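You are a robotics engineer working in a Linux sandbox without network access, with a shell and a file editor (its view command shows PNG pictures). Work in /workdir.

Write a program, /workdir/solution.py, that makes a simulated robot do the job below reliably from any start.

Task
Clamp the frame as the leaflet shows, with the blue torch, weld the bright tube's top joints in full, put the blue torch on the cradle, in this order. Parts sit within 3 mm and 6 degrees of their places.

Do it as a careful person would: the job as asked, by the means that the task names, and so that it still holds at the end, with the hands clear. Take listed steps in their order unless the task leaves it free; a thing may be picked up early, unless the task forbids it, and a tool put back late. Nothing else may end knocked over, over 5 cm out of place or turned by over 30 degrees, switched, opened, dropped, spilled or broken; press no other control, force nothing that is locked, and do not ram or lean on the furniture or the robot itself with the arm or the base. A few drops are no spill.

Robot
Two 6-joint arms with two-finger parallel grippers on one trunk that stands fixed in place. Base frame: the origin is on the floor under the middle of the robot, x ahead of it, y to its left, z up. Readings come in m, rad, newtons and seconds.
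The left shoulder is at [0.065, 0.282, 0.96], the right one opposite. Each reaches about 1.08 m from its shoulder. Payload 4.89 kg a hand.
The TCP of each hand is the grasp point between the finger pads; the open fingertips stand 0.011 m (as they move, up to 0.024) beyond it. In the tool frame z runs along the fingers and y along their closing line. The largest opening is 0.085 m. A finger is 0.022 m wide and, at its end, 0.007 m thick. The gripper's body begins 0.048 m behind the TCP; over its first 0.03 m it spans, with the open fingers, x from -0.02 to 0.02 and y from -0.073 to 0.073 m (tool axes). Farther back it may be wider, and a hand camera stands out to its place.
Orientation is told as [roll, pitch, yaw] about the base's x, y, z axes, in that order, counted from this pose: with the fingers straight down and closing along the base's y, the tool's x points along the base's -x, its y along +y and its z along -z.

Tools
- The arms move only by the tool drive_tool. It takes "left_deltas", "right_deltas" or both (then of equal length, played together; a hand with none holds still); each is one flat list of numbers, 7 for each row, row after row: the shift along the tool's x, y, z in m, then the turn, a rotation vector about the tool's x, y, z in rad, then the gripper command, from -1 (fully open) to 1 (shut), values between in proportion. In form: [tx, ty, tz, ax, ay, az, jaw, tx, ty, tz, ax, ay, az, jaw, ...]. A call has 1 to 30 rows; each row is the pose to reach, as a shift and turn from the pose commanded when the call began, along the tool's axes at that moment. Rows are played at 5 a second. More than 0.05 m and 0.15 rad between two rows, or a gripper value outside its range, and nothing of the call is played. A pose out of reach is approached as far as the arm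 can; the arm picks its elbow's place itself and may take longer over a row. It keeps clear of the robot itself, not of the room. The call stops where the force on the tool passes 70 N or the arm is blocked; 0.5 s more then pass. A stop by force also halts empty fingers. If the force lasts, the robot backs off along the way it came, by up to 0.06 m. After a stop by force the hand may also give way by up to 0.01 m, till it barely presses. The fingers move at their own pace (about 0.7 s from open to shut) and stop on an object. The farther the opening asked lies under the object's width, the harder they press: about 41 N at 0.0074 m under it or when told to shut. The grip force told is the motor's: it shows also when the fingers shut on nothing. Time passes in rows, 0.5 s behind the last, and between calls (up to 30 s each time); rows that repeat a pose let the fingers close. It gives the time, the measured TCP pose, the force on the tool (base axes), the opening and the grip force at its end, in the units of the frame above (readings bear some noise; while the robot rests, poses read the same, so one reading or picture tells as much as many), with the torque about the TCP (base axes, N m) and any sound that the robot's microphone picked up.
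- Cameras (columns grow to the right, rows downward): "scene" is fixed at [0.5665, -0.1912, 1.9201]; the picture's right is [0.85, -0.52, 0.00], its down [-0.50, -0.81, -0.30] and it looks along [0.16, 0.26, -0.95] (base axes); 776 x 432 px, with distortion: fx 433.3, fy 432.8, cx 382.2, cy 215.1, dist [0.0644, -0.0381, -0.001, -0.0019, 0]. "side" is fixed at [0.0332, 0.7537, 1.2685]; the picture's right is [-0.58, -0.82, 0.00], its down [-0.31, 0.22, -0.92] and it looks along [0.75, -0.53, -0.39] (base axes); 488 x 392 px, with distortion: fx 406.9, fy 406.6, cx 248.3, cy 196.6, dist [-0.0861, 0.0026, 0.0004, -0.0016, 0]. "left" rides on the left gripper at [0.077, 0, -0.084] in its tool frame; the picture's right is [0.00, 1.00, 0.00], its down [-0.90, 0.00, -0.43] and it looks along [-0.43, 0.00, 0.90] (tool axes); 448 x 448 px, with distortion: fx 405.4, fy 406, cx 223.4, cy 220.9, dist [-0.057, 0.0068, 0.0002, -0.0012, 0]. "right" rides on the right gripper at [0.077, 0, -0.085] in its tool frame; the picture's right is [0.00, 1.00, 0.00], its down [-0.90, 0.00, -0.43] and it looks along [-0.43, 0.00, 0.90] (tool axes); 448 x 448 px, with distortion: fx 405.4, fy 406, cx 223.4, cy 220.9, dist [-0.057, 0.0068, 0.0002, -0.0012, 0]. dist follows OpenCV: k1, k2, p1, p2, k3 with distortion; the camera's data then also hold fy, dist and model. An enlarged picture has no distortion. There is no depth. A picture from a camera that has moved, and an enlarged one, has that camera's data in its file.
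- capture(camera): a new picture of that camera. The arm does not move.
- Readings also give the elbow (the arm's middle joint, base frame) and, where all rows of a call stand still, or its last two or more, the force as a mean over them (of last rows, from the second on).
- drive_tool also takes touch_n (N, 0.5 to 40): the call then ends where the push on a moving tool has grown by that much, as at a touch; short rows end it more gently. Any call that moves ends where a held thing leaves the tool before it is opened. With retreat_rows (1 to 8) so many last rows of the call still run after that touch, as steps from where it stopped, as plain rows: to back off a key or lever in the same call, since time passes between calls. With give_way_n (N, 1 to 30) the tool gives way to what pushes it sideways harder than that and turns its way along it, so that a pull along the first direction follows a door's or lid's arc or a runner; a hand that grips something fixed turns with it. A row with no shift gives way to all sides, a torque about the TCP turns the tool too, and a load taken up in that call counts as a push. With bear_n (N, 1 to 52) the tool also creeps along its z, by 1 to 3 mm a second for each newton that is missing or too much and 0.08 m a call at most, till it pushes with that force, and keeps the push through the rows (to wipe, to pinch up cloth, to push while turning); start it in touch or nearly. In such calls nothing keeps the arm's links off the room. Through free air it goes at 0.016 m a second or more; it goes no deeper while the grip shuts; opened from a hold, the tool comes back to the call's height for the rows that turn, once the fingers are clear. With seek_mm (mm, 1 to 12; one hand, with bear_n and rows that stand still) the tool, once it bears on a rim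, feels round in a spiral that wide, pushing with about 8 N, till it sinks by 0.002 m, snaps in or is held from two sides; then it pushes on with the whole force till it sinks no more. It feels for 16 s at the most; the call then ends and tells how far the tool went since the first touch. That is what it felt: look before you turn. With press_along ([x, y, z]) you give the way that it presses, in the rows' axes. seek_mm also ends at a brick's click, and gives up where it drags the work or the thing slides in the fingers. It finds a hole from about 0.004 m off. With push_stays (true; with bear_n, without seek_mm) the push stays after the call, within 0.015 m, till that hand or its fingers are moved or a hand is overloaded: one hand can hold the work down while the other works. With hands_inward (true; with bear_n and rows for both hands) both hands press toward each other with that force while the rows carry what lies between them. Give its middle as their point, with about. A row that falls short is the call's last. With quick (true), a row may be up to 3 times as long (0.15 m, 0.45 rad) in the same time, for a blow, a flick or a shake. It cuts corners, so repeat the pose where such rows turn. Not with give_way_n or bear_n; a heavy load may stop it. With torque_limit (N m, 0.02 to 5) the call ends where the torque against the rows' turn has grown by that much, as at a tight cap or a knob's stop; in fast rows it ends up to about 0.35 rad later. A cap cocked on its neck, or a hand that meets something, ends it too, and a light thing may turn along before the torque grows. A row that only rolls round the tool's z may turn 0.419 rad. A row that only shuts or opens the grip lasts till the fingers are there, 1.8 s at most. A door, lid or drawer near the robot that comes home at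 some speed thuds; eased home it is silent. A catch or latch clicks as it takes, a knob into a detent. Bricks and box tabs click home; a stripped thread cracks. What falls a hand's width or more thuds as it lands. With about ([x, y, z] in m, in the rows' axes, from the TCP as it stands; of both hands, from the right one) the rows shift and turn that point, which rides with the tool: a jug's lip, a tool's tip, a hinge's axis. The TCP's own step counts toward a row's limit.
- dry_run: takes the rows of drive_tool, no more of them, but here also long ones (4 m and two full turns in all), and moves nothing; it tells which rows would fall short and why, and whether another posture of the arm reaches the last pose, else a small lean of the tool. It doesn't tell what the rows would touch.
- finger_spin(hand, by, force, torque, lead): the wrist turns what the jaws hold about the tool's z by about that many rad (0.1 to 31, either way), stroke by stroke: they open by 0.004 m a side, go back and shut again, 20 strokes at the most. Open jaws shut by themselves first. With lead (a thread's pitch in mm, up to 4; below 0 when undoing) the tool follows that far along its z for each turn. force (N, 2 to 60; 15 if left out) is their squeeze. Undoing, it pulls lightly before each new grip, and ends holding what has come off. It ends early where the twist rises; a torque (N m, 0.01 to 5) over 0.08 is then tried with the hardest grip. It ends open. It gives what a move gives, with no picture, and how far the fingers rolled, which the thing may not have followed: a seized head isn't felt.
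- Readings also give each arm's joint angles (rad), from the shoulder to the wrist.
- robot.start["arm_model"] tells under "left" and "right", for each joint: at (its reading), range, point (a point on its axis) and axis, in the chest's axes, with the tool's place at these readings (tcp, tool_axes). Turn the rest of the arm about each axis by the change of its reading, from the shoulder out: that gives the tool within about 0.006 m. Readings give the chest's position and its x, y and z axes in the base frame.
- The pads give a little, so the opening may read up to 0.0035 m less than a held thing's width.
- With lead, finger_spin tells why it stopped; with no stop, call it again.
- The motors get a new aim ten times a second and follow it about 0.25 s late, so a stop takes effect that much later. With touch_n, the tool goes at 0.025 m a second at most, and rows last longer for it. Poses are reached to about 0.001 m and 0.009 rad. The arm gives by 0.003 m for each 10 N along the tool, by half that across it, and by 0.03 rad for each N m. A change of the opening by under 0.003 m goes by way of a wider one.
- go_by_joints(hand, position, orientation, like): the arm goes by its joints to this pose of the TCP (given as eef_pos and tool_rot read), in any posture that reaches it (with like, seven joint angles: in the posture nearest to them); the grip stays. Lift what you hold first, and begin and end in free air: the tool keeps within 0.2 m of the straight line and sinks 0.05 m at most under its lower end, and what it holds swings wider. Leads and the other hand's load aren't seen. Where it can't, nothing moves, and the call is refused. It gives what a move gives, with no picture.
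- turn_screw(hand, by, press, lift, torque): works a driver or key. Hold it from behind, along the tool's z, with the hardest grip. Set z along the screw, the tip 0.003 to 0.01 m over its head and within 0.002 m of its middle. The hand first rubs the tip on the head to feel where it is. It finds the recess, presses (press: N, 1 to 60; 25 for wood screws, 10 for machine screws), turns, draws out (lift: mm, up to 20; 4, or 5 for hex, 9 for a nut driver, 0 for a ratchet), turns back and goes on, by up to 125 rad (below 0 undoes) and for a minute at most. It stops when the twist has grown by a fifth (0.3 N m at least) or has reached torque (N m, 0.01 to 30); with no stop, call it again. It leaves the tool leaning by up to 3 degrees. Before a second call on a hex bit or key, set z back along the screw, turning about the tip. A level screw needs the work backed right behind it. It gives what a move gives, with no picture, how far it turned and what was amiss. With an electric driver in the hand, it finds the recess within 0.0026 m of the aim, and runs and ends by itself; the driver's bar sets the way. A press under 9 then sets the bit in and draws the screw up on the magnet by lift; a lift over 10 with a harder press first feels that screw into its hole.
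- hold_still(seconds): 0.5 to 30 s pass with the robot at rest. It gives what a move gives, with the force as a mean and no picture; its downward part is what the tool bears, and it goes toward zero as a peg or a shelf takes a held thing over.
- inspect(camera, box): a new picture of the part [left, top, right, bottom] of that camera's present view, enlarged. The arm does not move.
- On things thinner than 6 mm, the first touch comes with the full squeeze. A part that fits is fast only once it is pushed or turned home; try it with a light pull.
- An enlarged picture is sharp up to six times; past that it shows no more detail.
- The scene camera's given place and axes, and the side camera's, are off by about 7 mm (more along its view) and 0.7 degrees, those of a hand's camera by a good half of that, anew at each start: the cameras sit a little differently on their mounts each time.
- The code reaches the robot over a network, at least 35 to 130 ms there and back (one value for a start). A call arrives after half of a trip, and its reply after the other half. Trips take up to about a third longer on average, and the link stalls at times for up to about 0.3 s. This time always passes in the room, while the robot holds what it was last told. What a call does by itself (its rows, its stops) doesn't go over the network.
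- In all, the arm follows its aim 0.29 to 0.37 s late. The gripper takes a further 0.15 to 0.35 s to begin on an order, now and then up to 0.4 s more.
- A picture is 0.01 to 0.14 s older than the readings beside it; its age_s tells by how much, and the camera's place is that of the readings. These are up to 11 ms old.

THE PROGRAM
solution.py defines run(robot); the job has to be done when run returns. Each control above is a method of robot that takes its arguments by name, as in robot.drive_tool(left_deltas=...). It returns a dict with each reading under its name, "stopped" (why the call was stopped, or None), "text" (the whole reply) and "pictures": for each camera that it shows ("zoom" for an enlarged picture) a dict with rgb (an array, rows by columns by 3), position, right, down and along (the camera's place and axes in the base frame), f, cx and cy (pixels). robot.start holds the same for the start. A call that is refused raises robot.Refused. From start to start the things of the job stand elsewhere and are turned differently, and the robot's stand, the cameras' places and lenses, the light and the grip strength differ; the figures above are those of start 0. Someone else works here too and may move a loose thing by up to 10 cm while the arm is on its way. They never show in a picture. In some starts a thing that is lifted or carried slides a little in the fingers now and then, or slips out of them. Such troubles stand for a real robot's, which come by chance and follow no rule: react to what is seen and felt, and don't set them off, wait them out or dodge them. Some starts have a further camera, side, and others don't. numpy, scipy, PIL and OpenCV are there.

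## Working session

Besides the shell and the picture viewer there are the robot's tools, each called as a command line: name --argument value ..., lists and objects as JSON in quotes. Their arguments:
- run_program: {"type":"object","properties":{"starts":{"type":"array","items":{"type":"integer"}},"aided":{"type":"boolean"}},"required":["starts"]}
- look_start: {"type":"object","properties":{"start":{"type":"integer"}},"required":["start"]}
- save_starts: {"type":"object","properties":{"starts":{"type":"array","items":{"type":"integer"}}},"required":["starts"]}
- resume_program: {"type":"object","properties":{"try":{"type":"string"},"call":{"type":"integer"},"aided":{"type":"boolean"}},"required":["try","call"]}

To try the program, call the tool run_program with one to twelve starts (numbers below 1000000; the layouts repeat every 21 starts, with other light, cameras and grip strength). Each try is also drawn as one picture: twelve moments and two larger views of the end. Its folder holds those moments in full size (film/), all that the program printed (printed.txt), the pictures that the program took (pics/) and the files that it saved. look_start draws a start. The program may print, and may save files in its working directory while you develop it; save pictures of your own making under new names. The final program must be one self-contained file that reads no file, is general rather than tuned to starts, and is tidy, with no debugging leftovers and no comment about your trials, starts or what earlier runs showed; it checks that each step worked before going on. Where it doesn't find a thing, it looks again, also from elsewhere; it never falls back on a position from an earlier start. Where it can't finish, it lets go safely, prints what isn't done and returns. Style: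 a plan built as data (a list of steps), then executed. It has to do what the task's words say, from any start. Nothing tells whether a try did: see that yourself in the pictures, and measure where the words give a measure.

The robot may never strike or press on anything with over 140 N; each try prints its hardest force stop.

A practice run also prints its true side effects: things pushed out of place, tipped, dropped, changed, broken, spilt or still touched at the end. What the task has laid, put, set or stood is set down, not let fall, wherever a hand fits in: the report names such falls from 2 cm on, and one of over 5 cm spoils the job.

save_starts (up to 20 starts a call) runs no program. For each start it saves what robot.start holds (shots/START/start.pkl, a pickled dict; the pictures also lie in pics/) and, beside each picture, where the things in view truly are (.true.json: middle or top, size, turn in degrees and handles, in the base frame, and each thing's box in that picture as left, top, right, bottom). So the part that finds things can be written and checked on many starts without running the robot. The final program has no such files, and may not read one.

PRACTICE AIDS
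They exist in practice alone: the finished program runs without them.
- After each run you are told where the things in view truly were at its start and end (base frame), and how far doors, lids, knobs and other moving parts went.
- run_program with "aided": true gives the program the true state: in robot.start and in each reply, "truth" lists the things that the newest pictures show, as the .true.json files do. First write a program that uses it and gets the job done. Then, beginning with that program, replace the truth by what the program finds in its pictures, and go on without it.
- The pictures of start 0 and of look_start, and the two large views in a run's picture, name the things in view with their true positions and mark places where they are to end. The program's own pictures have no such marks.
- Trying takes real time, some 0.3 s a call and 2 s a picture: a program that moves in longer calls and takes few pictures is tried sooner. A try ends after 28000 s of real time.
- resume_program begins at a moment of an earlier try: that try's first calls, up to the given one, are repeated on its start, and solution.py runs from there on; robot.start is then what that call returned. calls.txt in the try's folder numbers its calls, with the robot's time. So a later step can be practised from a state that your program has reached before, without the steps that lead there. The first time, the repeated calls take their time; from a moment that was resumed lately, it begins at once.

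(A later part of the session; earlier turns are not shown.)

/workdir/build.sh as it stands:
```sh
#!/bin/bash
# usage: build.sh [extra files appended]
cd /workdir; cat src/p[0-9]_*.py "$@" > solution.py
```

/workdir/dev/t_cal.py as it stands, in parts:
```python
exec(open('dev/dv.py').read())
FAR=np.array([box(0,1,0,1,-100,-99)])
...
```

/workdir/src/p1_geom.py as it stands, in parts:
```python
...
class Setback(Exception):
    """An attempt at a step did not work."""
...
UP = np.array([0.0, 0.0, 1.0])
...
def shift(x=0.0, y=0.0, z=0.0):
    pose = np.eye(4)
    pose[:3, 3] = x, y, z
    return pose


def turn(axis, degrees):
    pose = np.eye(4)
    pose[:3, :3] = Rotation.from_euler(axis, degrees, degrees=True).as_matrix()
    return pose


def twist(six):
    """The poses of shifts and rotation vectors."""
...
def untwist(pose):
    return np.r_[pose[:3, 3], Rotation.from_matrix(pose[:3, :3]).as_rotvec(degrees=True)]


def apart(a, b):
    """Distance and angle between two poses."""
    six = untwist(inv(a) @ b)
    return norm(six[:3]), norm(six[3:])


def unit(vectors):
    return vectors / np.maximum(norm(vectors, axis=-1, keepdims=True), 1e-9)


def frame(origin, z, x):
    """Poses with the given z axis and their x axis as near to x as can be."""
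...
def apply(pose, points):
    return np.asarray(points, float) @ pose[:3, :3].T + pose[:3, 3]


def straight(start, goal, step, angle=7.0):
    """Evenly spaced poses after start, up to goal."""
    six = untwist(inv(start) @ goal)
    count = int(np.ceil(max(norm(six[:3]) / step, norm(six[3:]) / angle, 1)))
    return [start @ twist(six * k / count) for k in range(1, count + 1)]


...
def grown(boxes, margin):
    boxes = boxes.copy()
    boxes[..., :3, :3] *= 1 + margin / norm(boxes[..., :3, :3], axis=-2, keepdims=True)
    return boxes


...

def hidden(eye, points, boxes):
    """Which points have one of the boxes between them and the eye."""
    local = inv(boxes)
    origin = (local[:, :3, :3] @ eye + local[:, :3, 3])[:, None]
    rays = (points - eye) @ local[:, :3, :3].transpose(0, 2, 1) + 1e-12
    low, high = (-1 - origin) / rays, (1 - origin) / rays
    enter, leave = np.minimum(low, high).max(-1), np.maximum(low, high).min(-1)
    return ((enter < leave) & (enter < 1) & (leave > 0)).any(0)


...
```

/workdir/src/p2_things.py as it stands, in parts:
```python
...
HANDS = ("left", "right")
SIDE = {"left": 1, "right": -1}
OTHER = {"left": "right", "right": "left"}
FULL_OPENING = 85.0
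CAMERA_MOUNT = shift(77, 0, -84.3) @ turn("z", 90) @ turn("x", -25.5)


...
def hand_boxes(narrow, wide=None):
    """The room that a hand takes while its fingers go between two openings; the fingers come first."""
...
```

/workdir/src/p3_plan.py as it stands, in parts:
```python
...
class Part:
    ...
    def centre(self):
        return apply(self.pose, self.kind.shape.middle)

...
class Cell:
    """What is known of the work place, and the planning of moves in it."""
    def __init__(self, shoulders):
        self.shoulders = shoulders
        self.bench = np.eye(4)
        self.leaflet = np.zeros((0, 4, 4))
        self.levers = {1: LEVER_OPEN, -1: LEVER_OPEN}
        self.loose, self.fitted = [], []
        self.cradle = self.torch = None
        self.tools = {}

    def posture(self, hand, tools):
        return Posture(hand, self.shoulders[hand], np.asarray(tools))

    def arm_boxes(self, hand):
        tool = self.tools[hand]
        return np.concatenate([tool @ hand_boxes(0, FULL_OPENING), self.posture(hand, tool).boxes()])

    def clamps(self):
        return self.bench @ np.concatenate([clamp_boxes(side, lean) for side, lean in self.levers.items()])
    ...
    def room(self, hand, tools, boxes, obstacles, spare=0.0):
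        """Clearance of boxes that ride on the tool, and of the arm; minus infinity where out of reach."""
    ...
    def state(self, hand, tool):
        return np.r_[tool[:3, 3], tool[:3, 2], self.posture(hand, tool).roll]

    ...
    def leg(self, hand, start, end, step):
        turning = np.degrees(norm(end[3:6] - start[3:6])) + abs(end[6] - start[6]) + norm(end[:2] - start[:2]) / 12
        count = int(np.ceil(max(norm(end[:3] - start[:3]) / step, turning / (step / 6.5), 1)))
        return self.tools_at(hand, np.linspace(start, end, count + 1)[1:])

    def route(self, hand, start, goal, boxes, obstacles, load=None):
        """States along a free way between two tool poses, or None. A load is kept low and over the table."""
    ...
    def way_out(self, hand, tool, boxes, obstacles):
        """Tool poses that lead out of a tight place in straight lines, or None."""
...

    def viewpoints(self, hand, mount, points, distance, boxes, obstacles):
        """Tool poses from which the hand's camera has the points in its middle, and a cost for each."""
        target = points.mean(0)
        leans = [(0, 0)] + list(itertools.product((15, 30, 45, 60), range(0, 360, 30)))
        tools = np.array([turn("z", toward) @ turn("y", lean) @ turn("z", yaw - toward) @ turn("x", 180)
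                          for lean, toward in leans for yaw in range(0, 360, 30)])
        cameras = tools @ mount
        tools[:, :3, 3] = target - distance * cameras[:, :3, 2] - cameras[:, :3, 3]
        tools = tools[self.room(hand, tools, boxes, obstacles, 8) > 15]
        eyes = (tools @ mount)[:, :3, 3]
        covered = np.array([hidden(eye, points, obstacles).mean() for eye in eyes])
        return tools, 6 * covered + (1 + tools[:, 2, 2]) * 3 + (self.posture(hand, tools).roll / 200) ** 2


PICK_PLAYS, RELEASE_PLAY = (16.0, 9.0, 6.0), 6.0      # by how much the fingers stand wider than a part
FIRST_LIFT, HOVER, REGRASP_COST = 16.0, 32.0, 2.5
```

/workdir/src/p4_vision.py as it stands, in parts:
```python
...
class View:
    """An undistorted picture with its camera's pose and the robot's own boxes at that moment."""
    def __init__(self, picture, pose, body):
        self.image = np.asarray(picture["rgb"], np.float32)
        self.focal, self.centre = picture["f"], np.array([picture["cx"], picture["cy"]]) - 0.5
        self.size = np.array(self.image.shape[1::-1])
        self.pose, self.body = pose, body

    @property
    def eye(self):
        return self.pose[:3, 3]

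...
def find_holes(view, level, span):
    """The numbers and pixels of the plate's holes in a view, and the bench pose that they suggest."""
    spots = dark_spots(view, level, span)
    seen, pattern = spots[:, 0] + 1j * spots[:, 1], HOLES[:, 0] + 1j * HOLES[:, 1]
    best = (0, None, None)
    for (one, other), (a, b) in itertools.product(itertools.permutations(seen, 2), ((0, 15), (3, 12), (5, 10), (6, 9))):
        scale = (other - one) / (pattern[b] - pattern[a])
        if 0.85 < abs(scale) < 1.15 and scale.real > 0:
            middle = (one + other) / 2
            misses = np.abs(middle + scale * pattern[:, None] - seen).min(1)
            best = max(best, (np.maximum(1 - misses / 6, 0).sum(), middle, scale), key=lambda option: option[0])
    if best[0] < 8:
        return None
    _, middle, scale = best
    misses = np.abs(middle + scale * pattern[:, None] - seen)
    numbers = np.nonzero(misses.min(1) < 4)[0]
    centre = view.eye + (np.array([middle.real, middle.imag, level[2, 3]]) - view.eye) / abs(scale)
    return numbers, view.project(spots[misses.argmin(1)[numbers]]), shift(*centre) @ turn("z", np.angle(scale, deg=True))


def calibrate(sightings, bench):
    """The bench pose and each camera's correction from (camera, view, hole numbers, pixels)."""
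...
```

```bash
cd /workdir; cat > src/p5_robot.py <<'EOF'


# ------------------------------------------------------------------------------------------- robot

class Arms:
    """The robot's arms, in mm and degrees. An aim is the pose that a hand was last told to take."""

    def __init__(self, robot):
        self.robot, self.readings = robot, robot.start
        self.aims = {hand: self.tool(hand) for hand in HANDS}
        self.asked = {hand: FULL_OPENING for hand in HANDS}

    def tool(self, hand):
        pose = shift(*1000 * np.array(self.readings[hand + "_eef_pos"]))
        pose[:3, :3] = Rotation.from_euler("xyz", self.readings[hand + "_tool_rot"]).as_matrix() * (-1, 1, -1)
        return pose

    def shoulder(self, hand):
        return 1000 * np.add(self.readings["chest position"], self.robot.start["arm_model"][hand]["point"][0])

    def force(self, hand):
        return np.array(self.readings[hand + "_ft_force"])

    def opening(self, hand):
        return 1000 * self.readings[hand + "_opening"]

    def drive(self, tracks, **options):
        """Play a pose for each row and hand. Tells whether a touch ended it; any other stop is a setback."""
        for first in range(0, len(next(iter(tracks.values()))), 30):
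            rows = {hand + "_deltas": [float(value) for pose in track[first:first + 30] for value in self._row(hand, pose)]
                    for hand, track in tracks.items()}
            self.readings = self.robot.drive_tool(**rows, **options)
            stop = self.readings["stopped"] or ("out of reach" in self.readings["text"] and "out of reach")
            for hand, track in tracks.items():
                self._follow(hand, self.tool(hand) if stop or "bear_n" in options else track[first:first + 30][-1])
            if stop and "as much as was asked" in stop:
                return True
            if stop:
                raise Setback(stop)
        return False

    def _row(self, hand, pose):
        six = untwist(inv(self.aims[hand]) @ pose)
        return *six[:3] / 1000, *np.radians(six[3:]), 1 - 2 * self.asked[hand] / FULL_OPENING

    def _follow(self, hand, aim):
        """Rows count from the aim, so where the tool hangs free, its readings keep the aim from drifting."""
        share = 0.4 if norm(self.force(hand)[:2]) < 3 and self.force(hand)[2] < 3 else 0.0
        self.aims[hand] = aim @ twist(share * untwist(inv(aim) @ self.tool(hand)))

    def glide(self, hand, stops, step=15.0, **options):
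        """Go through poses in straight lines, pausing at each."""
        legs = [straight(a, b, step, step / 3) for a, b in zip([self.aims[hand], *stops], stops)]
        return self.drive({hand: [pose for leg in legs for pose in leg + leg[-1:]]}, **options)

    def grip(self, hand, opening):
        self.asked[hand] = float(np.clip(opening, 0, FULL_OPENING))
        self.drive({hand: [self.aims[hand]] * 3})


class Cameras:
    """The hands' cameras and the one overhead, with their mounts as far as they are calibrated."""

    def __init__(self, robot, arms):
        self.robot, self.arms = robot, arms
        self.lenses = {name: robot.start["pictures"][name] for name in (*HANDS, "scene")}
        given = {name: frame(1000 * np.array(lens["position"]), lens["along"], lens["right"])
                 for name, lens in self.lenses.items()}
        self.mounts = {name: inv(self.carrier(name)) @ pose for name, pose in given.items()}

    def carrier(self, name):
        return self.arms.tool(name) if name in HANDS else np.eye(4)

    def view(self, name, body, points=None, margin=0.0):
        """A new picture, enlarged so that it just holds the points with a margin round them."""
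        lens, pose = self.lenses[name], self.carrier(name) @ self.mounts[name]
        size = np.array(np.shape(lens["rgb"])[1::-1])
        middle, half = size / 2, size / 2
        if points is not None:
            local = apply(inv(pose), points)
            depths = np.maximum(local[:, 2:], 20)
            pixels = lens["f"] * local[:, :2] / depths + (lens["cx"], lens["cy"])
            half = size * np.clip(((np.ptp(pixels, axis=0) / 2 + margin * lens["f"] / depths.mean()) / size).max(), 1 / 12, 0.5)
            middle = np.clip((pixels.min(0) + pixels.max(0)) / 2, half, size - half)
        window = np.r_[middle - half, middle + half].round().astype(int).tolist()
        return View(self.robot.inspect(camera=name, box=window)["pictures"]["zoom"], pose, body)
EOF
cat > src/p6_move.py <<'EOF'


# ------------------------------------------------------------------------------- moving and looking

class Mover:
    """Moves the hands through the cell, clear of all that is known to be in it, and points their cameras."""

    def __init__(self, robot):
        self.arms = Arms(robot)
        self.cameras = Cameras(robot, self.arms)
        self.cell = Cell({hand: self.arms.shoulder(hand) for hand in HANDS})
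        self.loads = dict.fromkeys(HANDS)

    def riding(self, hand):
        """The boxes of a hand and of its load, in the tool frame."""
        boxes, load = hand_boxes(np.clip(self.arms.opening(hand), 0, FULL_OPENING)), self.loads[hand]
        return boxes if load is None else np.concatenate([boxes, load.boxes()])

    def limb(self, hand):
        tool = self.arms.tool(hand)
        return np.concatenate([tool @ self.riding(hand), self.cell.posture(hand, tool).boxes()])

    def obstacles(self, hand, but=None):
        return np.concatenate([self.cell.obstacles(but), grown(self.limb(OTHER[hand]), 4)])

    def try_travel(self, hand, goal):
        """Go to a tool pose by a free way, if there is one."""
        cell, start, load = self.cell, self.arms.aims[hand], self.loads[hand]
        boxes, obstacles = self.riding(hand), self.obstacles(hand)
        tight = cell.room(hand, [start], boxes, obstacles, -5)[0] < 1.5
        for stops in ([], None)[int(tight):]:
            stops = cell.way_out(hand, start, boxes, obstacles) if stops is None else stops
            way = None if stops is None else cell.route(hand, [start, *stops][-1], goal, boxes, obstacles, load and load.pose)
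            if way is not None:
                if stops:
                    self.arms.glide(hand, stops)
                legs = [cell.leg(hand, a, b, 32 if load else 44) for a, b in zip(way, way[1:])]
                self.arms.drive({hand: [pose for leg in legs for pose in (*leg, leg[-1])] + [goal]})
                return True
        return False

    def travel(self, hand, goal):
        if not self.try_travel(hand, goal):
            raise Setback(f"no free way for the {hand} hand")

    def parking(self, hand):
        return frame(self.cell.shoulders[hand] + (340, SIDE[hand] * 130, 90), -UP, (-1, 0, 0))

    def park(self, *hands):
        """Take hands out of the way of the work and of the camera overhead."""
        away = [hand for hand in hands if apart(self.arms.aims[hand], self.parking(hand))[0] > 10]
        for hand in [hand for hand in away if not self.try_travel(hand, self.parking(hand))]:
            self.travel(hand, self.parking(hand))

    def view(self, camera, points=None, margin=0.0):
        tools = {hand: self.arms.tool(hand) for hand in HANDS}
        body = [np.concatenate([tool @ hand_boxes(self.arms.opening(hand)), self.cell.posture(hand, tool).boxes()])
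                for hand, tool in tools.items()]
        return self.cameras.view(camera, np.concatenate(body), points, margin)

    def vantage(self, hand, points, distances, earlier=(), but=None, roll=None):
        """Bring a hand's camera to where it sees the points from another side than the earlier views did."""
        mount, target, start = self.cameras.mounts[hand], points.mean(0), self.arms.aims[hand]
        blockers = np.concatenate([self.cell.obstacles(but), self.limb(OTHER[hand])])
        blockers = blockers[~inside(points, blockers).any(1)]
        tools, costs = self.cell.viewpoints(hand, mount, points, distances, self.riding(hand), self.obstacles(hand), blockers)
        for view in earlier:
            cosines = unit((tools @ mount)[:, :3, 3] - target) @ unit(view.eye - target)
            costs += np.maximum(45 - np.degrees(np.arccos(cosines.clip(-1, 1))), 0) / 7
        rolls = self.cell.posture(hand, tools).roll
        costs += norm(tools[:, :3, 3] - start[:3, 3], axis=1) / 500
        costs += np.abs(rolls - self.cell.posture(hand, start).roll) / 200 if roll is None else np.abs(rolls - roll) / 20
        return any(self.try_travel(hand, tool) for tool in tools[np.argsort(costs)[:6]])
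EOF
python3 - <<'EOF'
import re
p='src/p3_plan.py'; s=open(p).read()
a=s.index('    def viewpoints('); b=s.index('PICK_PLAYS, RELEASE_PLAY =')
s=s[:a]+'''    def viewpoints(self, hand, mount, points, distances, boxes, obstacles, blockers):
        """Tool poses from which the hand's camera has the points in its middle, and a cost for each."""
        target = points.mean(0)
        cameras = np.tile(OUTLOOKS @ mount, (len(distances), 1, 1))
        tools, ranges = np.tile(OUTLOOKS, (len(distances), 1, 1)), np.repeat(distances, len(OUTLOOKS))
        tools[:, :3, 3] = target - ranges[:, None] * cameras[:, :3, 2] - cameras[:, :3, 3]
        free = self.room(hand, tools, boxes, obstacles, 8) > 15
        tools, ranges = tools[free], ranges[free]
        covered = np.array([hidden(eye, points, blockers).mean() for eye in (tools @ mount)[:, :3, 3]])
        return tools, 8 * covered + 2 * (1 + tools[:, 2, 2]) + (self.posture(hand, tools).roll / 200) ** 2 + ranges / 150


OUTLOOKS = np.array([turn("z", toward) @ turn("y", lean) @ turn("z", yaw - toward) @ turn("x", 180)
                     for lean, toward in [(0, 0), *itertools.product((15, 30, 45, 60), range(0, 360, 30))]
                     for yaw in range(0, 360, 30)])
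'''+s[b:]
s=s.replace('''    def arm_boxes(self, hand):
        tool = self.tools[hand]
        return np.concatenate([tool @ hand_boxes(0, FULL_OPENING), self.posture(hand, tool).boxes()])

''','').replace("        self.tools = {}\n","")
open(p,'w').write(s)
p='src/p1_geom.py'; s=open(p).read()
s=s.replace('''def hidden(eye, points, boxes):''','''def inside(points, boxes):
    """For each box, which of the points lie in it."""
    local = inv(boxes)
    return np.abs(points @ local[:, :3, :3].transpose(0, 2, 1) + local[:, None, :3, 3]).max(-1) < 1


def hidden(eye, points, boxes):''')
open(p,'w').write(s)
p='src/p4_vision.py'; s=open(p).read()
s=s.replace("        self.pose, self.body = pose, body\n","        self.pose, self.body = pose, body[~inside(pose[None, :3, 3], body)[:, 0]]\n")
s=s.replace("    if best[0] < 8:\n","    if best[0] < 9.5:\n")
open(p,'w').write(s)
p='src/p2_things.py'; s=open(p).read()
s=s.replace('CAMERA_MOUNT = shift(77, 0, -84.3) @ turn("z", 90) @ turn("x", -25.5)\n','')
open(p,'w').write(s)
s=open('dev/dv.py').read()+'CAMERA_MOUNT = shift(77, 0, -84.3) @ turn("z", 90) @ turn("x", -25.5)\n'
open('dev/dv.py','w').write(s)
EOF
python3 - <<'EOF'
import pickle,numpy as np
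for s in range(10):
    d=pickle.load(open(f'/workdir/shots/{s}/start.pkl','rb'))
    c=d['pictures']; print(s,list(c),d['left_eef_pos'],d['right_eef_pos'],d['left_tool_rot'],d['chest position'],np.round(c['scene']['position'],2),np.round(c['scene']['right'],2),np.round(c['scene']['along'],2),c['scene']['f'],c['scene']['rgb'].shape,c['left']['f'],c['left']['rgb'].shape, d['arm_model']['left']['point'][0])
EOF
```

```text
0 ['scene', 'right', 'left', 'side'] [0.5761, 0.3041, 1.0996] [0.582, -0.155, 1.074] [0.0, 0.0, 0.0] [-0.0001, -0.0, 0.9601] [ 0.57 -0.19  1.92] [ 0.85 -0.52  0.  ] [ 0.16  0.26 -0.95] 433.3 (432, 776, 3) 405.4 (448, 448, 3) [0.06, 0.42, 0.0]
1 ['scene', 'right', 'left', 'side'] [0.6477, 0.25, 1.0986] [0.6052, -0.1954, 1.1009] [0.0, 0.0, 0.0] [0.0, 0.0, 0.9599] [0.6  0.35 1.92] [-0.64 -0.76  0.  ] [ 0.27 -0.23 -0.94] 470.3 (432, 776, 3) 405.4 (448, 448, 3) [0.06, 0.42, 0.0]
2 ['scene', 'right', 'left', 'side'] [0.5485, 0.1161, 1.0596] [0.6473, -0.354, 1.0994] [0.0, 0.0, 0.0] [0.0, 0.0001, 0.9599] [ 0.78 -0.16  1.93] [ 0.76 -0.65  0.  ] [ 0.08  0.09 -0.99] 370.7 (432, 776, 3) 405.4 (448, 448, 3) [0.06, 0.42, 0.0]
3 ['scene', 'right', 'left', 'side'] [0.5998, 0.1443, 1.0224] [0.646, -0.4396, 1.0339] [0.0, 0.0, 0.0] [-0.0002, -0.0001, 0.9599] [ 0.53 -0.01  1.94] [-0.02 -1.    0.  ] [ 0.2  -0.   -0.98] 472.2 (432, 776, 3) 405.4 (448, 448, 3) [0.06, 0.42, 0.0]
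4 ['scene', 'right', 'left', 'side'] [0.5491, 0.1127, 1.0268] [0.5761, -0.3736, 1.0187] [0.0, 0.0, 0.0] [0.0, 0.0001, 0.9599] [ 0.42 -0.1   2.27] [-0.01 -1.    0.  ] [ 0.23 -0.   -0.97] 577.0 (432, 776, 3) 405.4 (448, 448, 3) [0.06, 0.42, 0.0]
5 ['scene', 'right', 'left', 'side'] [0.5822, 0.2366, 1.0939] [0.5817, -0.2664, 1.1061] [0.0, 0.0, 0.0] [0.0002, 0.0, 0.9602] [0.62 0.22 1.92] [-0.47 -0.88  0.  ] [ 0.24 -0.13 -0.96] 526.2 (432, 776, 3) 405.4 (448, 448, 3) [0.06, 0.42, 0.0]
6 ['scene', 'right', 'left', 'side'] [0.6185, 0.3606, 1.1082] [0.536, -0.1641, 1.0232] [0.0, 0.0, 0.0] [0.0001, -0.0, 0.9601] [0.92 0.15 1.95] [-0.69  0.73  0.  ] [-0.07 -0.07 -1.  ] 367.5 (432, 776, 3) 405.4 (448, 448, 3) [0.06, 0.42, 0.0]
7 ['scene', 'right', 'left', 'side'] [0.5883, 0.2268, 1.0875] [0.6475, -0.2501, 1.051] [0.0, 0.0, 0.0] [-0.0002, 0.0002, 0.9599] [ 0.66 -0.35  1.91] [ 0.97 -0.24  0.  ] [ 0.07  0.29 -0.95] 391.5 (432, 776, 3) 405.4 (448, 448, 3) [0.06, 0.42, 0.0]
8 ['scene', 'right', 'left', 'side'] [0.6771, 0.321, 1.057] [0.6274, -0.2688, 1.0325] [0.0, 0.0, 0.0] [0.0, 0.0, 0.9601] [ 0.56 -0.15  1.9 ] [ 0.45 -0.89  0.  ] [ 0.26  0.13 -0.96] 547.6 (432, 776, 3) 405.4 (448, 448, 3) [0.06, 0.42, 0.0]
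9 ['scene', 'right', 'left', 'side'] [0.5248, 0.1968, 1.0592] [0.5004, -0.2522, 1.073] [0.0, 0.0, 0.0] [0.0, 0.0001, 0.9599] [ 0.89 -0.01  1.93] [0.76 0.65 0.  ] [-0.09  0.1  -0.99] 384.3 (432, 776, 3) 405.4 (448, 448, 3) [0.06, 0.42, 0.0]
```

```bash
cd /workdir; cat > src/p7_survey.py <<'EOF'


# --------------------------------------------------------------------------------- knowing the cell

class Surveyor(Mover):
    """Finds the fixture and the things around it."""

    def in_bench(self, points):
        return apply(self.cell.bench, points)

    def find_fixture(self):
        """Find the plate from overhead, then calibrate all cameras by its holes."""
        cell = self.cell
        tracks = {hand: cell.leg(hand, cell.state(hand, self.arms.aims[hand]), cell.state(hand, self.parking(hand)), 44)
                  for hand in HANDS}
        rows = max(map(len, tracks.values())) + 1
        self.arms.drive({hand: [*track, *[track[-1]] * rows][:rows] for hand, track in tracks.items()})
        found = find_holes(self.view("scene"), shift(850, 0, 770), 450)
        if found is None:
            raise Setback("the fixture plate is not in sight")
        cell.bench = found[2]
        sightings = self.sight_holes("scene", 60)
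        cell.cradle = cell.torch = cell.bench @ CRADLE_PLACE
        cell.leaflet = cell.bench @ np.array([box(135, 500, -100, 600, TABLE_Z, 300)])
        for hand in HANDS:
            earlier = []
            for roll in (-10, -100, 0, 90):
                if self.vantage(hand, self.in_bench(HOLES), (300, 340), earlier, roll=roll):
                    new = self.sight_holes(hand, 25)
                    earlier += [view for _, view, _, _ in new]
                    sightings += new
            self.park(hand)
        cell.bench, corrections, error = calibrate(sightings, cell.bench)
        print("calibration", len(sightings), error, untwist(cell.bench), {k: untwist(v) for k, v in corrections.items()})
        for camera, correction in corrections.items():
            self.cameras.mounts[camera] = self.cameras.mounts[camera] @ correction
        cell.cradle = cell.torch = cell.bench @ CRADLE_PLACE

    def sight_holes(self, camera, margin):
        view = self.view(camera, self.in_bench(HOLES), margin)
        found = find_holes(view, self.cell.bench, 170)
        return [] if found is None else [(camera, view, *found[:2])]

    def overhead_views(self):
        self.park(*HANDS)
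        return [self.view("scene", self.in_bench([(x, y + dy, TABLE_Z) for x in (-230, 270) for dy in (-190, 190)]))
                for y in (-330, 40, 410)]
EOF
cat > dev/log.py <<'EOF'


import pickle, time, traceback
np.set_printoptions(precision=2, suppress=True, linewidth=200)
LOG = []; TAG = [""]; TRUTH = {}
class Spy:
    "records truth and the time"
    def __init__(s, robot): s.r = robot; s.start = robot.start; s.Refused = robot.Refused; s.truth = robot.start.get("truth"); s.t = 0
    def __getattr__(s, name):
        def call(**kw):
            r = getattr(s.r, name)(**kw)
            if r.get("truth"): s.truth = r["truth"]
            if "t" in r: s.t = r["t"]
            odd = [x for x in r["text"].split("\n") if not x.startswith(("left_", "right_", "t:", "chest")) and "joints allow" not in x and x.strip()]
            if name != "inspect" and odd: print("   [%s t=%s]" % (name, s.t), " | ".join(odd)[:400])
            return r
        return call
_view = Mover.view
def view(self, camera, points=None, margin=0.0):
    v = _view(self, camera, points, margin)
    LOG.append(dict(tag=TAG[0], camera=camera, rgb=cv2.imencode(".png", v.image.astype(np.uint8))[1], f=v.focal, cx=v.centre[0] + .5, cy=v.centre[1] + .5, pose=v.pose, body=v.body,
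                    truth=self.arms.robot.truth, tools={h: self.arms.tool(h) for h in HANDS}, openings={h: self.arms.opening(h) for h in HANDS}, bench=self.cell.bench, t=self.arms.robot.t,
                    loose=[(p.kind.name, p.pose, p.doubt) for p in self.cell.loose], fitted=[(p.kind.name, p.pose, p.doubt) for p in self.cell.fitted],
                    loads={h: p and (p.kind.name, p.pose) for h, p in self.loads.items()}, points=points, levers=dict(self.cell.levers)))
    v.number = len(LOG) - 1
    return v
Mover.view = view
def save_log(): pickle.dump(LOG, open("log.pkl", "wb"))
def true_pose(t):
    T = shift(*np.array(t["centre"]) * 1000)
    if t["name"] == "yellow nest": return T @ turn("z", t["yaw"] - 90) @ shift(-2.95, 0, -4.5), NEST
    return T @ shift(z=0.5) @ turn("z", t["yaw"]), BEAM if t["name"] == "dark beam" else TUBE
EOF
cat > dev/c1.py <<'EOF'
def run(robot):
    t0 = time.time()
    job = Surveyor(Spy(robot))
    try:
        TAG[0] = "cal"; job.find_fixture()
        TAG[0] = "survey"; job.overhead_views()
        seen = {}
        for e in LOG:
            for t in e["truth"] or []:
                if t["name"] in ("yellow nest", "dark beam", "bright tube"): seen[tuple(t["centre"])] = t
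        job.cell.loose = [Part(*true_pose(t)[::-1], 3.0) for t in seen.values()]
        job.cell.leaflet = job.cell.bench @ np.array([box(200, 500, -100, 600, TABLE_Z, 300), box(135, 500, -100, 600, 60, 300)]) @ shift(0.3,0,0)
        for k, part in enumerate(sorted(job.cell.loose, key=lambda p: p.centre[1])):
            hand = "left" if part.centre[1] > 0 else "right"
            job.park(OTHER[hand]); views = []
            points = apply(part.pose @ part.kind.outer, CORNERS * 0.9)
            for _ in range(2):
                TAG[0] = "exam%d" % k
                if job.vantage(hand, points, (200, 250) if part.kind is NEST else (290, 340), views, part):
                    views.append(job.view(hand, points, 45))
            print(k, part.kind.name, part.centre, len(views), job.arms.robot.t, time.time() - t0)
    except Exception:
        traceback.print_exc()
    save_log()
EOF
./build.sh dev/log.py dev/c1.py; python3 -c "import solution"
```

```text
(no output)
```

run_program --starts '[0,2,4,6]' --aided true

```text
start 0: the program ran to its end; ended at 157 s after 57 calls; force stops 0; side effects: none; picture: runs/009_start0/film.png
truly, at the start (base frame, m): yellow nest middle [0.671, 0.374, 0.756], turned -94.0 degrees; yellow nest middle [0.637, 0.136, 0.754], turned 10.0 degrees; yellow nest middle [0.684, 0.306, 0.756], turned -89.0 degrees; yellow nest middle [0.771, -0.178, 0.756], turned -105.0 degrees; dark beam middle [0.833, 0.452, 0.752], turned 153.0 degrees; dark beam middle [0.915, 0.582, 0.752], turned -172.0 degrees; bright tube middle [0.677, 0.494, 0.752], turned 114.0 degrees; blue torch middle [0.925, -0.259, 0.806], turned -90.0 degrees; cradle top [0.925, -0.27, 0.813], turned -90.0 degrees; right fixture clamp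 lever middle [0.817, -0.113, 0.833], turned to 60.0 degrees (shut 0.0, open 60.0); right fixture clamp arm middle [0.817, -0.018, 0.861], turned to 80.0 degrees (shut -2.0, open 82.0); left fixture clamp arm middle [0.817, 0.218, 0.861], turned to 80.0 degrees (shut -2.0, open 82.0); left fixture clamp lever middle [0.817, 0.313, 0.833], turned to 60.0 degrees (shut 0.0, open 60.0); blue torch trigger middle [0.925, -0.24, 0.853], slid to -0.0 (shut 0.0, open 0.005)
truly, at the end (base frame, m): yellow nest middle [0.671, 0.374, 0.756], turned -94.0 degrees; yellow nest middle [0.637, 0.136, 0.754], turned 10.0 degrees; yellow nest middle [0.684, 0.306, 0.756], turned -89.0 degrees; yellow nest middle [0.771, -0.178, 0.756], turned -105.0 degrees; dark beam middle [0.833, 0.452, 0.752], turned 153.0 degrees; dark beam middle [0.915, 0.582, 0.752], turned -172.0 degrees; bright tube middle [0.677, 0.494, 0.752], turned 114.0 degrees; blue torch middle [0.925, -0.259, 0.806], turned -90.0 degrees; cradle top [0.925, -0.27, 0.813], turned -90.0 degrees; left fixture clamp lever middle [0.817, 0.313, 0.833], turned to 60.0 degrees (shut 0.0, open 60.0); left fixture clamp arm middle [0.817, 0.218, 0.861], turned to 80.0 degrees (shut -2.0, open 82.0)
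truly, parts that move: right fixture clamp lever turns from 0 (shut) to 60 (open) degrees: 60 at the start, 60 to 60 on the way, 60 at the end; right fixture clamp arm turns from -2 (shut) to 82 (open) degrees: 80 at the start, 80 to 80 on the way, 80 at the end; left fixture clamp arm turns from -2 (shut) to 82 (open) degrees: 80 at the start, 80 to 80 on the way, 80 at the end; left fixture clamp lever turns from 0 (shut) to 60 (open) degrees: 60 at the start, 60 to 60 on the way, 60 at the end; blue torch trigger slides from 0 (shut) to 5 (open) mm: -0 at the start, -0 to -0 on the way, -0 at the end; orange welder switch turns from 0 (shut) to 90 (open) degrees: 90 at the start, 90 to 90 on the way, 90 at the end; orange welder dial turns from -120 (shut) to 120 (open) degrees: -0 at the start, -0 to -0 on the way, -0 at the end
calibration 8 0.10303914268954054 [844.96 100.11 771.58   0.     0.    -0.  ] {'left': array([-1.63, -2.31, -1.06,  0.03,  0.01,  0.26]), 'right': array([-3.08,  2.06, -6.46, -0.03,  0.09, -0.16]), 'scene': array([ -0.09,   0.59, -12.94,   0.12,   0.4 ,  -0.61])}
0 nest [ 771.  -178.   761.5] 2 92.3 85.31350111961365
1 nest [637.  136.  759.5] 2 110.2 98.99721312522888
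2 nest [684.  306.  761.5] 2 119.9 108.17765283584595
3 nest [671.  374.  761.5] 2 129.5 117.31808686256409
4 beam [833.  452.  752.5] 2 139.0 125.8481502532959
5 tube [677.  494.  752.5] 2 147.8 134.05956721305847
6 beam [915.  582.  752.5] 2 157.1 142.3241744041443

start 2: the program ran to its end; ended at 160 s after 57 calls; force stops 0; side effects: none; picture: runs/009_start2/film.png
truly, at the start (base frame, m): yellow nest middle [0.683, 0.018, 0.754], turned 12.0 degrees; yellow nest middle [0.819, -0.346, 0.756], turned 41.0 degrees; yellow nest middle [0.909, -0.31, 0.756], turned -100.0 degrees; yellow nest middle [1.036, -0.203, 0.756], turned -64.0 degrees; dark beam middle [0.912, 0.247, 0.752], turned 167.0 degrees; dark beam middle [0.95, 0.322, 0.752], turned 1.0 degrees; bright tube middle [0.946, 0.421, 0.752], turned 0.0 degrees; blue torch middle [0.975, -0.409, 0.806], turned -90.0 degrees; cradle top [0.975, -0.42, 0.813], turned -90.0 degrees; right fixture clamp lever middle [0.867, -0.263, 0.833], turned to 60.0 degrees (shut 0.0, open 60.0); right fixture clamp arm middle [0.867, -0.168, 0.861], turned to 80.0 degrees (shut -2.0, open 82.0); left fixture clamp arm middle [0.867, 0.068, 0.861], turned to 80.0 degrees (shut -2.0, open 82.0); left fixture clamp lever middle [0.867, 0.163, 0.833], turned to 60.0 degrees (shut 0.0, open 60.0); blue torch trigger middle [0.975, -0.39, 0.853], slid to -0.0 (shut 0.0, open 0.005)
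truly, at the end (base frame, m): yellow nest middle [0.683, 0.018, 0.754], turned 12.0 degrees; yellow nest middle [0.819, -0.346, 0.756], turned 41.0 degrees; yellow nest middle [0.909, -0.31, 0.756], turned -100.0 degrees; yellow nest middle [1.036, -0.203, 0.756], turned -64.0 degrees; dark beam middle [0.912, 0.247, 0.752], turned 167.0 degrees; dark beam middle [0.95, 0.322, 0.752], turned 1.0 degrees; bright tube middle [0.946, 0.421, 0.752], turned 0.0 degrees; blue torch middle [0.975, -0.409, 0.806], turned -90.0 degrees; cradle top [0.975, -0.42, 0.813], turned -90.0 degrees; left fixture clamp lever middle [0.867, 0.163, 0.833], turned to 60.0 degrees (shut 0.0, open 60.0); left fixture clamp arm middle [0.867, 0.068, 0.861], turned to 80.0 degrees (shut -2.0, open 82.0)
truly, parts that move: right fixture clamp lever turns from 0 (shut) to 60 (open) degrees: 60 at the start, 60 to 60 on the way, 60 at the end; right fixture clamp arm turns from -2 (shut) to 82 (open) degrees: 80 at the start, 80 to 80 on the way, 80 at the end; left fixture clamp arm turns from -2 (shut) to 82 (open) degrees: 80 at the start, 80 to 80 on the way, 80 at the end; left fixture clamp lever turns from 0 (shut) to 60 (open) degrees: 60 at the start, 60 to 60 on the way, 60 at the end; blue torch trigger slides from 0 (shut) to 5 (open) mm: -0 at the start, -0 to -0 on the way, -0 at the end; orange welder switch turns from 0 (shut) to 90 (open) degrees: 90 at the start, 90 to 90 on the way, 90 at the end; orange welder dial turns from -120 (shut) to 120 (open) degrees: -0 at the start, -0 to -0 on the way, -0 at the end
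calibration 7 0.09075839307013252 [895.   -49.91 771.68   0.     0.     0.05] {'left': array([-3.32, -0.34, -3.8 ,  0.12, -0.14, -0.  ]), 'right': array([ 5.83, -3.05,  2.74, -0.23, -0.27,  0.27]), 'scene': array([-2.55, -3.07,  2.82,  0.44, -0.43, -0.65])}
0 nest [ 819.  -346.   761.5] 2 90.2 82.989670753479
1 nest [ 909.  -310.   761.5] 2 102.0 92.54724431037903
2 nest [1036.  -203.   761.5] 2 111.4 101.20988965034485
3 nest [683.   18.  759.5] 2 132.1 117.86623334884644
4 beam [912.  247.  752.5] 2 142.2 126.47779989242554
5 beam [950.  322.  752.5] 2 150.4 134.05904245376587
6 tube [946.  421.  752.5] 2 160.3 142.6221001148224

start 4: the program ran to its end; ended at 162 s after 57 calls; force stops 0; side effects: none; picture: runs/009_start4/film.png
truly, at the start (base frame, m): yellow nest middle [0.676, 0.082, 0.757], turned 0.0 degrees; yellow nest middle [1.022, -0.085, 0.756], turned -18.0 degrees; yellow nest middle [0.631, -0.165, 0.754], turned -162.0 degrees; yellow nest middle [0.719, -0.39, 0.756], turned 72.0 degrees; dark beam middle [1.038, 0.201, 0.752], turned 94.0 degrees; dark beam middle [0.831, 0.142, 0.752], turned -180.0 degrees; bright tube middle [0.69, 0.192, 0.752], turned -172.0 degrees; blue torch middle [0.925, -0.409, 0.806], turned -90.0 degrees; cradle top [0.925, -0.42, 0.813], turned -90.0 degrees; left fixture clamp arm middle [0.817, 0.068, 0.861], turned to 80.0 degrees (shut -2.0, open 82.0); right fixture clamp lever middle [0.817, -0.263, 0.833], turned to 60.0 degrees (shut 0.0, open 60.0); left fixture clamp lever middle [0.817, 0.163, 0.833], turned to 60.0 degrees (shut 0.0, open 60.0); right fixture clamp arm middle [0.817, -0.168, 0.861], turned to 80.0 degrees (shut -2.0, open 82.0); blue torch trigger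 middle [0.925, -0.39, 0.853], slid to -0.0 (shut 0.0, open 0.005)
truly, at the end (base frame, m): yellow nest middle [0.676, 0.082, 0.757], turned 0.0 degrees; yellow nest middle [1.022, -0.085, 0.756], turned -18.0 degrees; yellow nest middle [0.631, -0.165, 0.754], turned -162.0 degrees; yellow nest middle [0.719, -0.39, 0.756], turned 72.0 degrees; dark beam middle [1.038, 0.201, 0.752], turned 94.0 degrees; dark beam middle [0.831, 0.142, 0.752], turned -180.0 degrees; bright tube middle [0.69, 0.192, 0.752], turned -172.0 degrees; blue torch middle [0.925, -0.409, 0.806], turned -90.0 degrees; cradle top [0.925, -0.42, 0.813], turned -90.0 degrees; left fixture clamp lever middle [0.817, 0.163, 0.833], turned to 60.0 degrees (shut 0.0, open 60.0); left fixture clamp arm middle [0.817, 0.068, 0.861], turned to 80.0 degrees (shut -2.0, open 82.0); leaflet middle [1.209, 0.142, 0.872], turned -89.0 degrees
truly, parts that move: left fixture clamp arm turns from -2 (shut) to 82 (open) degrees: 80 at the start, 80 to 80 on the way, 80 at the end; right fixture clamp lever turns from 0 (shut) to 60 (open) degrees: 60 at the start, 60 to 60 on the way, 60 at the end; left fixture clamp lever turns from 0 (shut) to 60 (open) degrees: 60 at the start, 60 to 60 on the way, 60 at the end; right fixture clamp arm turns from -2 (shut) to 82 (open) degrees: 80 at the start, 80 to 80 on the way, 80 at the end; blue torch trigger slides from 0 (shut) to 5 (open) mm: -0 at the start, -0 to -0 on the way, -0 at the end; orange welder switch turns from 0 (shut) to 90 (open) degrees: 90 at the start, 90 to 90 on the way, 90 at the end; orange welder dial turns from -120 (shut) to 120 (open) degrees: -0 at the start, -0 to -0 on the way, -0 at the end
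calibration 8 0.13688802329594446 [844.97 -49.98 771.79   0.     0.     0.04] {'left': array([-0.46,  0.75, -0.58,  0.28, -0.12,  0.01]), 'right': array([-1.75, -1.25,  6.85, -0.03,  0.1 ,  0.11]), 'scene': array([ 0.01, -0.6 ,  3.92,  0.04, -0.05, -0.02])}
0 nest [ 719.  -390.   761.5] 2 90.6 82.9847776889801
1 nest [ 631.  -165.   759.5] 2 101.0 92.56241703033447
2 nest [1022.   -85.   761.5] 2 112.0 101.76342344284058
3 nest [676.   82.  762.5] 2 133.6 118.6965844631195
4 beam [831.  142.  752.5] 2 143.4 127.28681302070618
5 tube [690.  192.  752.5] 2 152.1 135.35944890975952
6 beam [1038.   201.   752.5] 2 161.8 143.46771240234375

start 6: the program ran to its end; ended at 55 s after 17 calls; force stops 0; side effects: none; picture: runs/009_start6/film.png
truly, at the start (base frame, m): yellow nest middle [0.877, 0.407, 0.756], turned 106.0 degrees; yellow nest middle [0.791, 0.303, 0.756], turned -134.0 degrees; yellow nest middle [0.781, -0.186, 0.756], turned 6.0 degrees; yellow nest middle [0.832, -0.111, 0.756], turned 95.0 degrees; dark beam middle [0.915, 0.58, 0.752], turned -171.0 degrees; dark beam middle [0.79, 0.486, 0.752], turned 163.0 degrees; bright tube middle [0.745, 0.409, 0.752], turned 5.0 degrees; blue torch middle [0.925, -0.259, 0.806], turned -90.0 degrees; cradle top [0.925, -0.27, 0.813], turned -90.0 degrees; left fixture clamp lever middle [0.817, 0.313, 0.833], turned to 60.0 degrees (shut 0.0, open 60.0); right fixture clamp lever middle [0.817, -0.113, 0.833], turned to 60.0 degrees (shut 0.0, open 60.0); left fixture clamp arm middle [0.817, 0.218, 0.861], turned to 80.0 degrees (shut -2.0, open 82.0); right fixture clamp arm middle [0.817, -0.018, 0.861], turned to 80.0 degrees (shut -2.0, open 82.0); blue torch trigger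 middle [0.925, -0.24, 0.853], slid to -0.0 (shut 0.0, open 0.005)
truly, at the end (base frame, m): yellow nest middle [0.877, 0.407, 0.756], turned 106.0 degrees; yellow nest middle [0.791, 0.303, 0.756], turned -134.0 degrees; yellow nest middle [0.781, -0.186, 0.756], turned 6.0 degrees; yellow nest middle [0.832, -0.111, 0.756], turned 95.0 degrees; dark beam middle [0.915, 0.58, 0.752], turned -171.0 degrees; dark beam middle [0.79, 0.486, 0.752], turned 163.0 degrees; bright tube middle [0.745, 0.409, 0.752], turned 5.0 degrees; blue torch middle [0.925, -0.259, 0.806], turned -90.0 degrees; cradle top [0.925, -0.27, 0.813], turned -90.0 degrees; left fixture clamp arm middle [0.817, 0.218, 0.861], turned to 80.0 degrees (shut -2.0, open 82.0); left fixture clamp lever middle [0.817, 0.313, 0.833], turned to 60.0 degrees (shut 0.0, open 60.0); right fixture clamp arm middle [0.817, -0.018, 0.861], turned to 80.0 degrees (shut -2.0, open 82.0); right fixture clamp lever middle [0.817, -0.113, 0.833], turned to 60.0 degrees (shut 0.0, open 60.0)
truly, parts that move: left fixture clamp lever turns from 0 (shut) to 60 (open) degrees: 60 at the start, 60 to 60 on the way, 60 at the end; right fixture clamp lever turns from 0 (shut) to 60 (open) degrees: 60 at the start, 60 to 60 on the way, 60 at the end; left fixture clamp arm turns from -2 (shut) to 82 (open) degrees: 80 at the start, 80 to 80 on the way, 80 at the end; right fixture clamp arm turns from -2 (shut) to 82 (open) degrees: 80 at the start, 80 to 80 on the way, 80 at the end; blue torch trigger slides from 0 (shut) to 5 (open) mm: -0 at the start, -0 to -0 on the way, -0 at the end; orange welder switch turns from 0 (shut) to 90 (open) degrees: 90 at the start, 90 to 90 on the way, 90 at the end
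   [drive_tool t=55.4] right hand out of reach, approached as far as the arm can: row 1 (row 1: the arm would meet the robot's body; short by 0.005 m and 0.07 rad)
Traceback (most recent call last):
  File "solution.py", line 1324, in run
    TAG[0] = "cal"; job.find_fixture()
                    ~~~~~~~~~~~~~~~~^^
  File "solution.py", line 1268, in find_fixture
    if self.vantage(hand, self.in_bench(HOLES), (300, 340), earlier, roll=roll):
       ~~~~~~~~~~~~^^^^^^^^^^^^^^^^^^^^^^^^^^^^^^^^^^^^^^^^^^^^^^^^^^^^^^^^^^^^
  File "solution.py", line 1240, in vantage
    return any(self.try_travel(hand, tool) for tool in tools[np.argsort(costs)[:6]])
  File "solution.py", line 1240, in <genexpr>
    return any(self.try_travel(hand, tool) for tool in tools[np.argsort(costs)[:6]])
               ~~~~~~~~~~~~~~~^^^^^^^^^^^^
  File "solution.py", line 1205, in try_travel
    self.arms.drive({hand: [pose for leg in legs for pose in (*leg, leg[-1])] + [goal]})
    ~~~~~~~~~~~~~~~^^^^^^^^^^^^^^^^^^^^^^^^^^^^^^^^^^^^^^^^^^^^^^^^^^^^^^^^^^^^^^^^^^^^^
  File "solution.py", line 1120, in drive
    raise Setback(stop)
<run_path>.Setback: out of reach
```

```bash
cd /workdir; tail -4 runs/009_start6/calls.txt | cut -c1-3000; ls runs/009_start6; ls -la runs/009_start0
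```

```text
14 46.9 s drive_tool
15 47.0 s inspect
16 54.5 s drive_tool
17 55.4 s drive_tool
calls.txt
film
film.png
log.pkl
pics
printed.txt
solution.py
total 8764
drwxr-xr-x  4 agent agent    4096 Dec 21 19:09 .
drwxr-xr-x 13 agent agent    4096 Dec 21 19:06 ..
-rw-r--r--  1 agent agent    1128 Jan  1  1970 calls.txt
drwxr-xr-x  2 agent agent    4096 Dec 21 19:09 film
-rw-r--r--  1 agent agent 1314394 Jan  1  1970 film.png
-rw-r--r--  1 agent agent 7559662 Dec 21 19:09 log.pkl
drwxr-xr-x  2 agent agent    4096 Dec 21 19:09 pics
-rw-r--r--  1 agent agent     640 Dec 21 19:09 printed.txt
-rw-r--r--  1 agent agent   71105 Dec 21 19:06 solution.py
```

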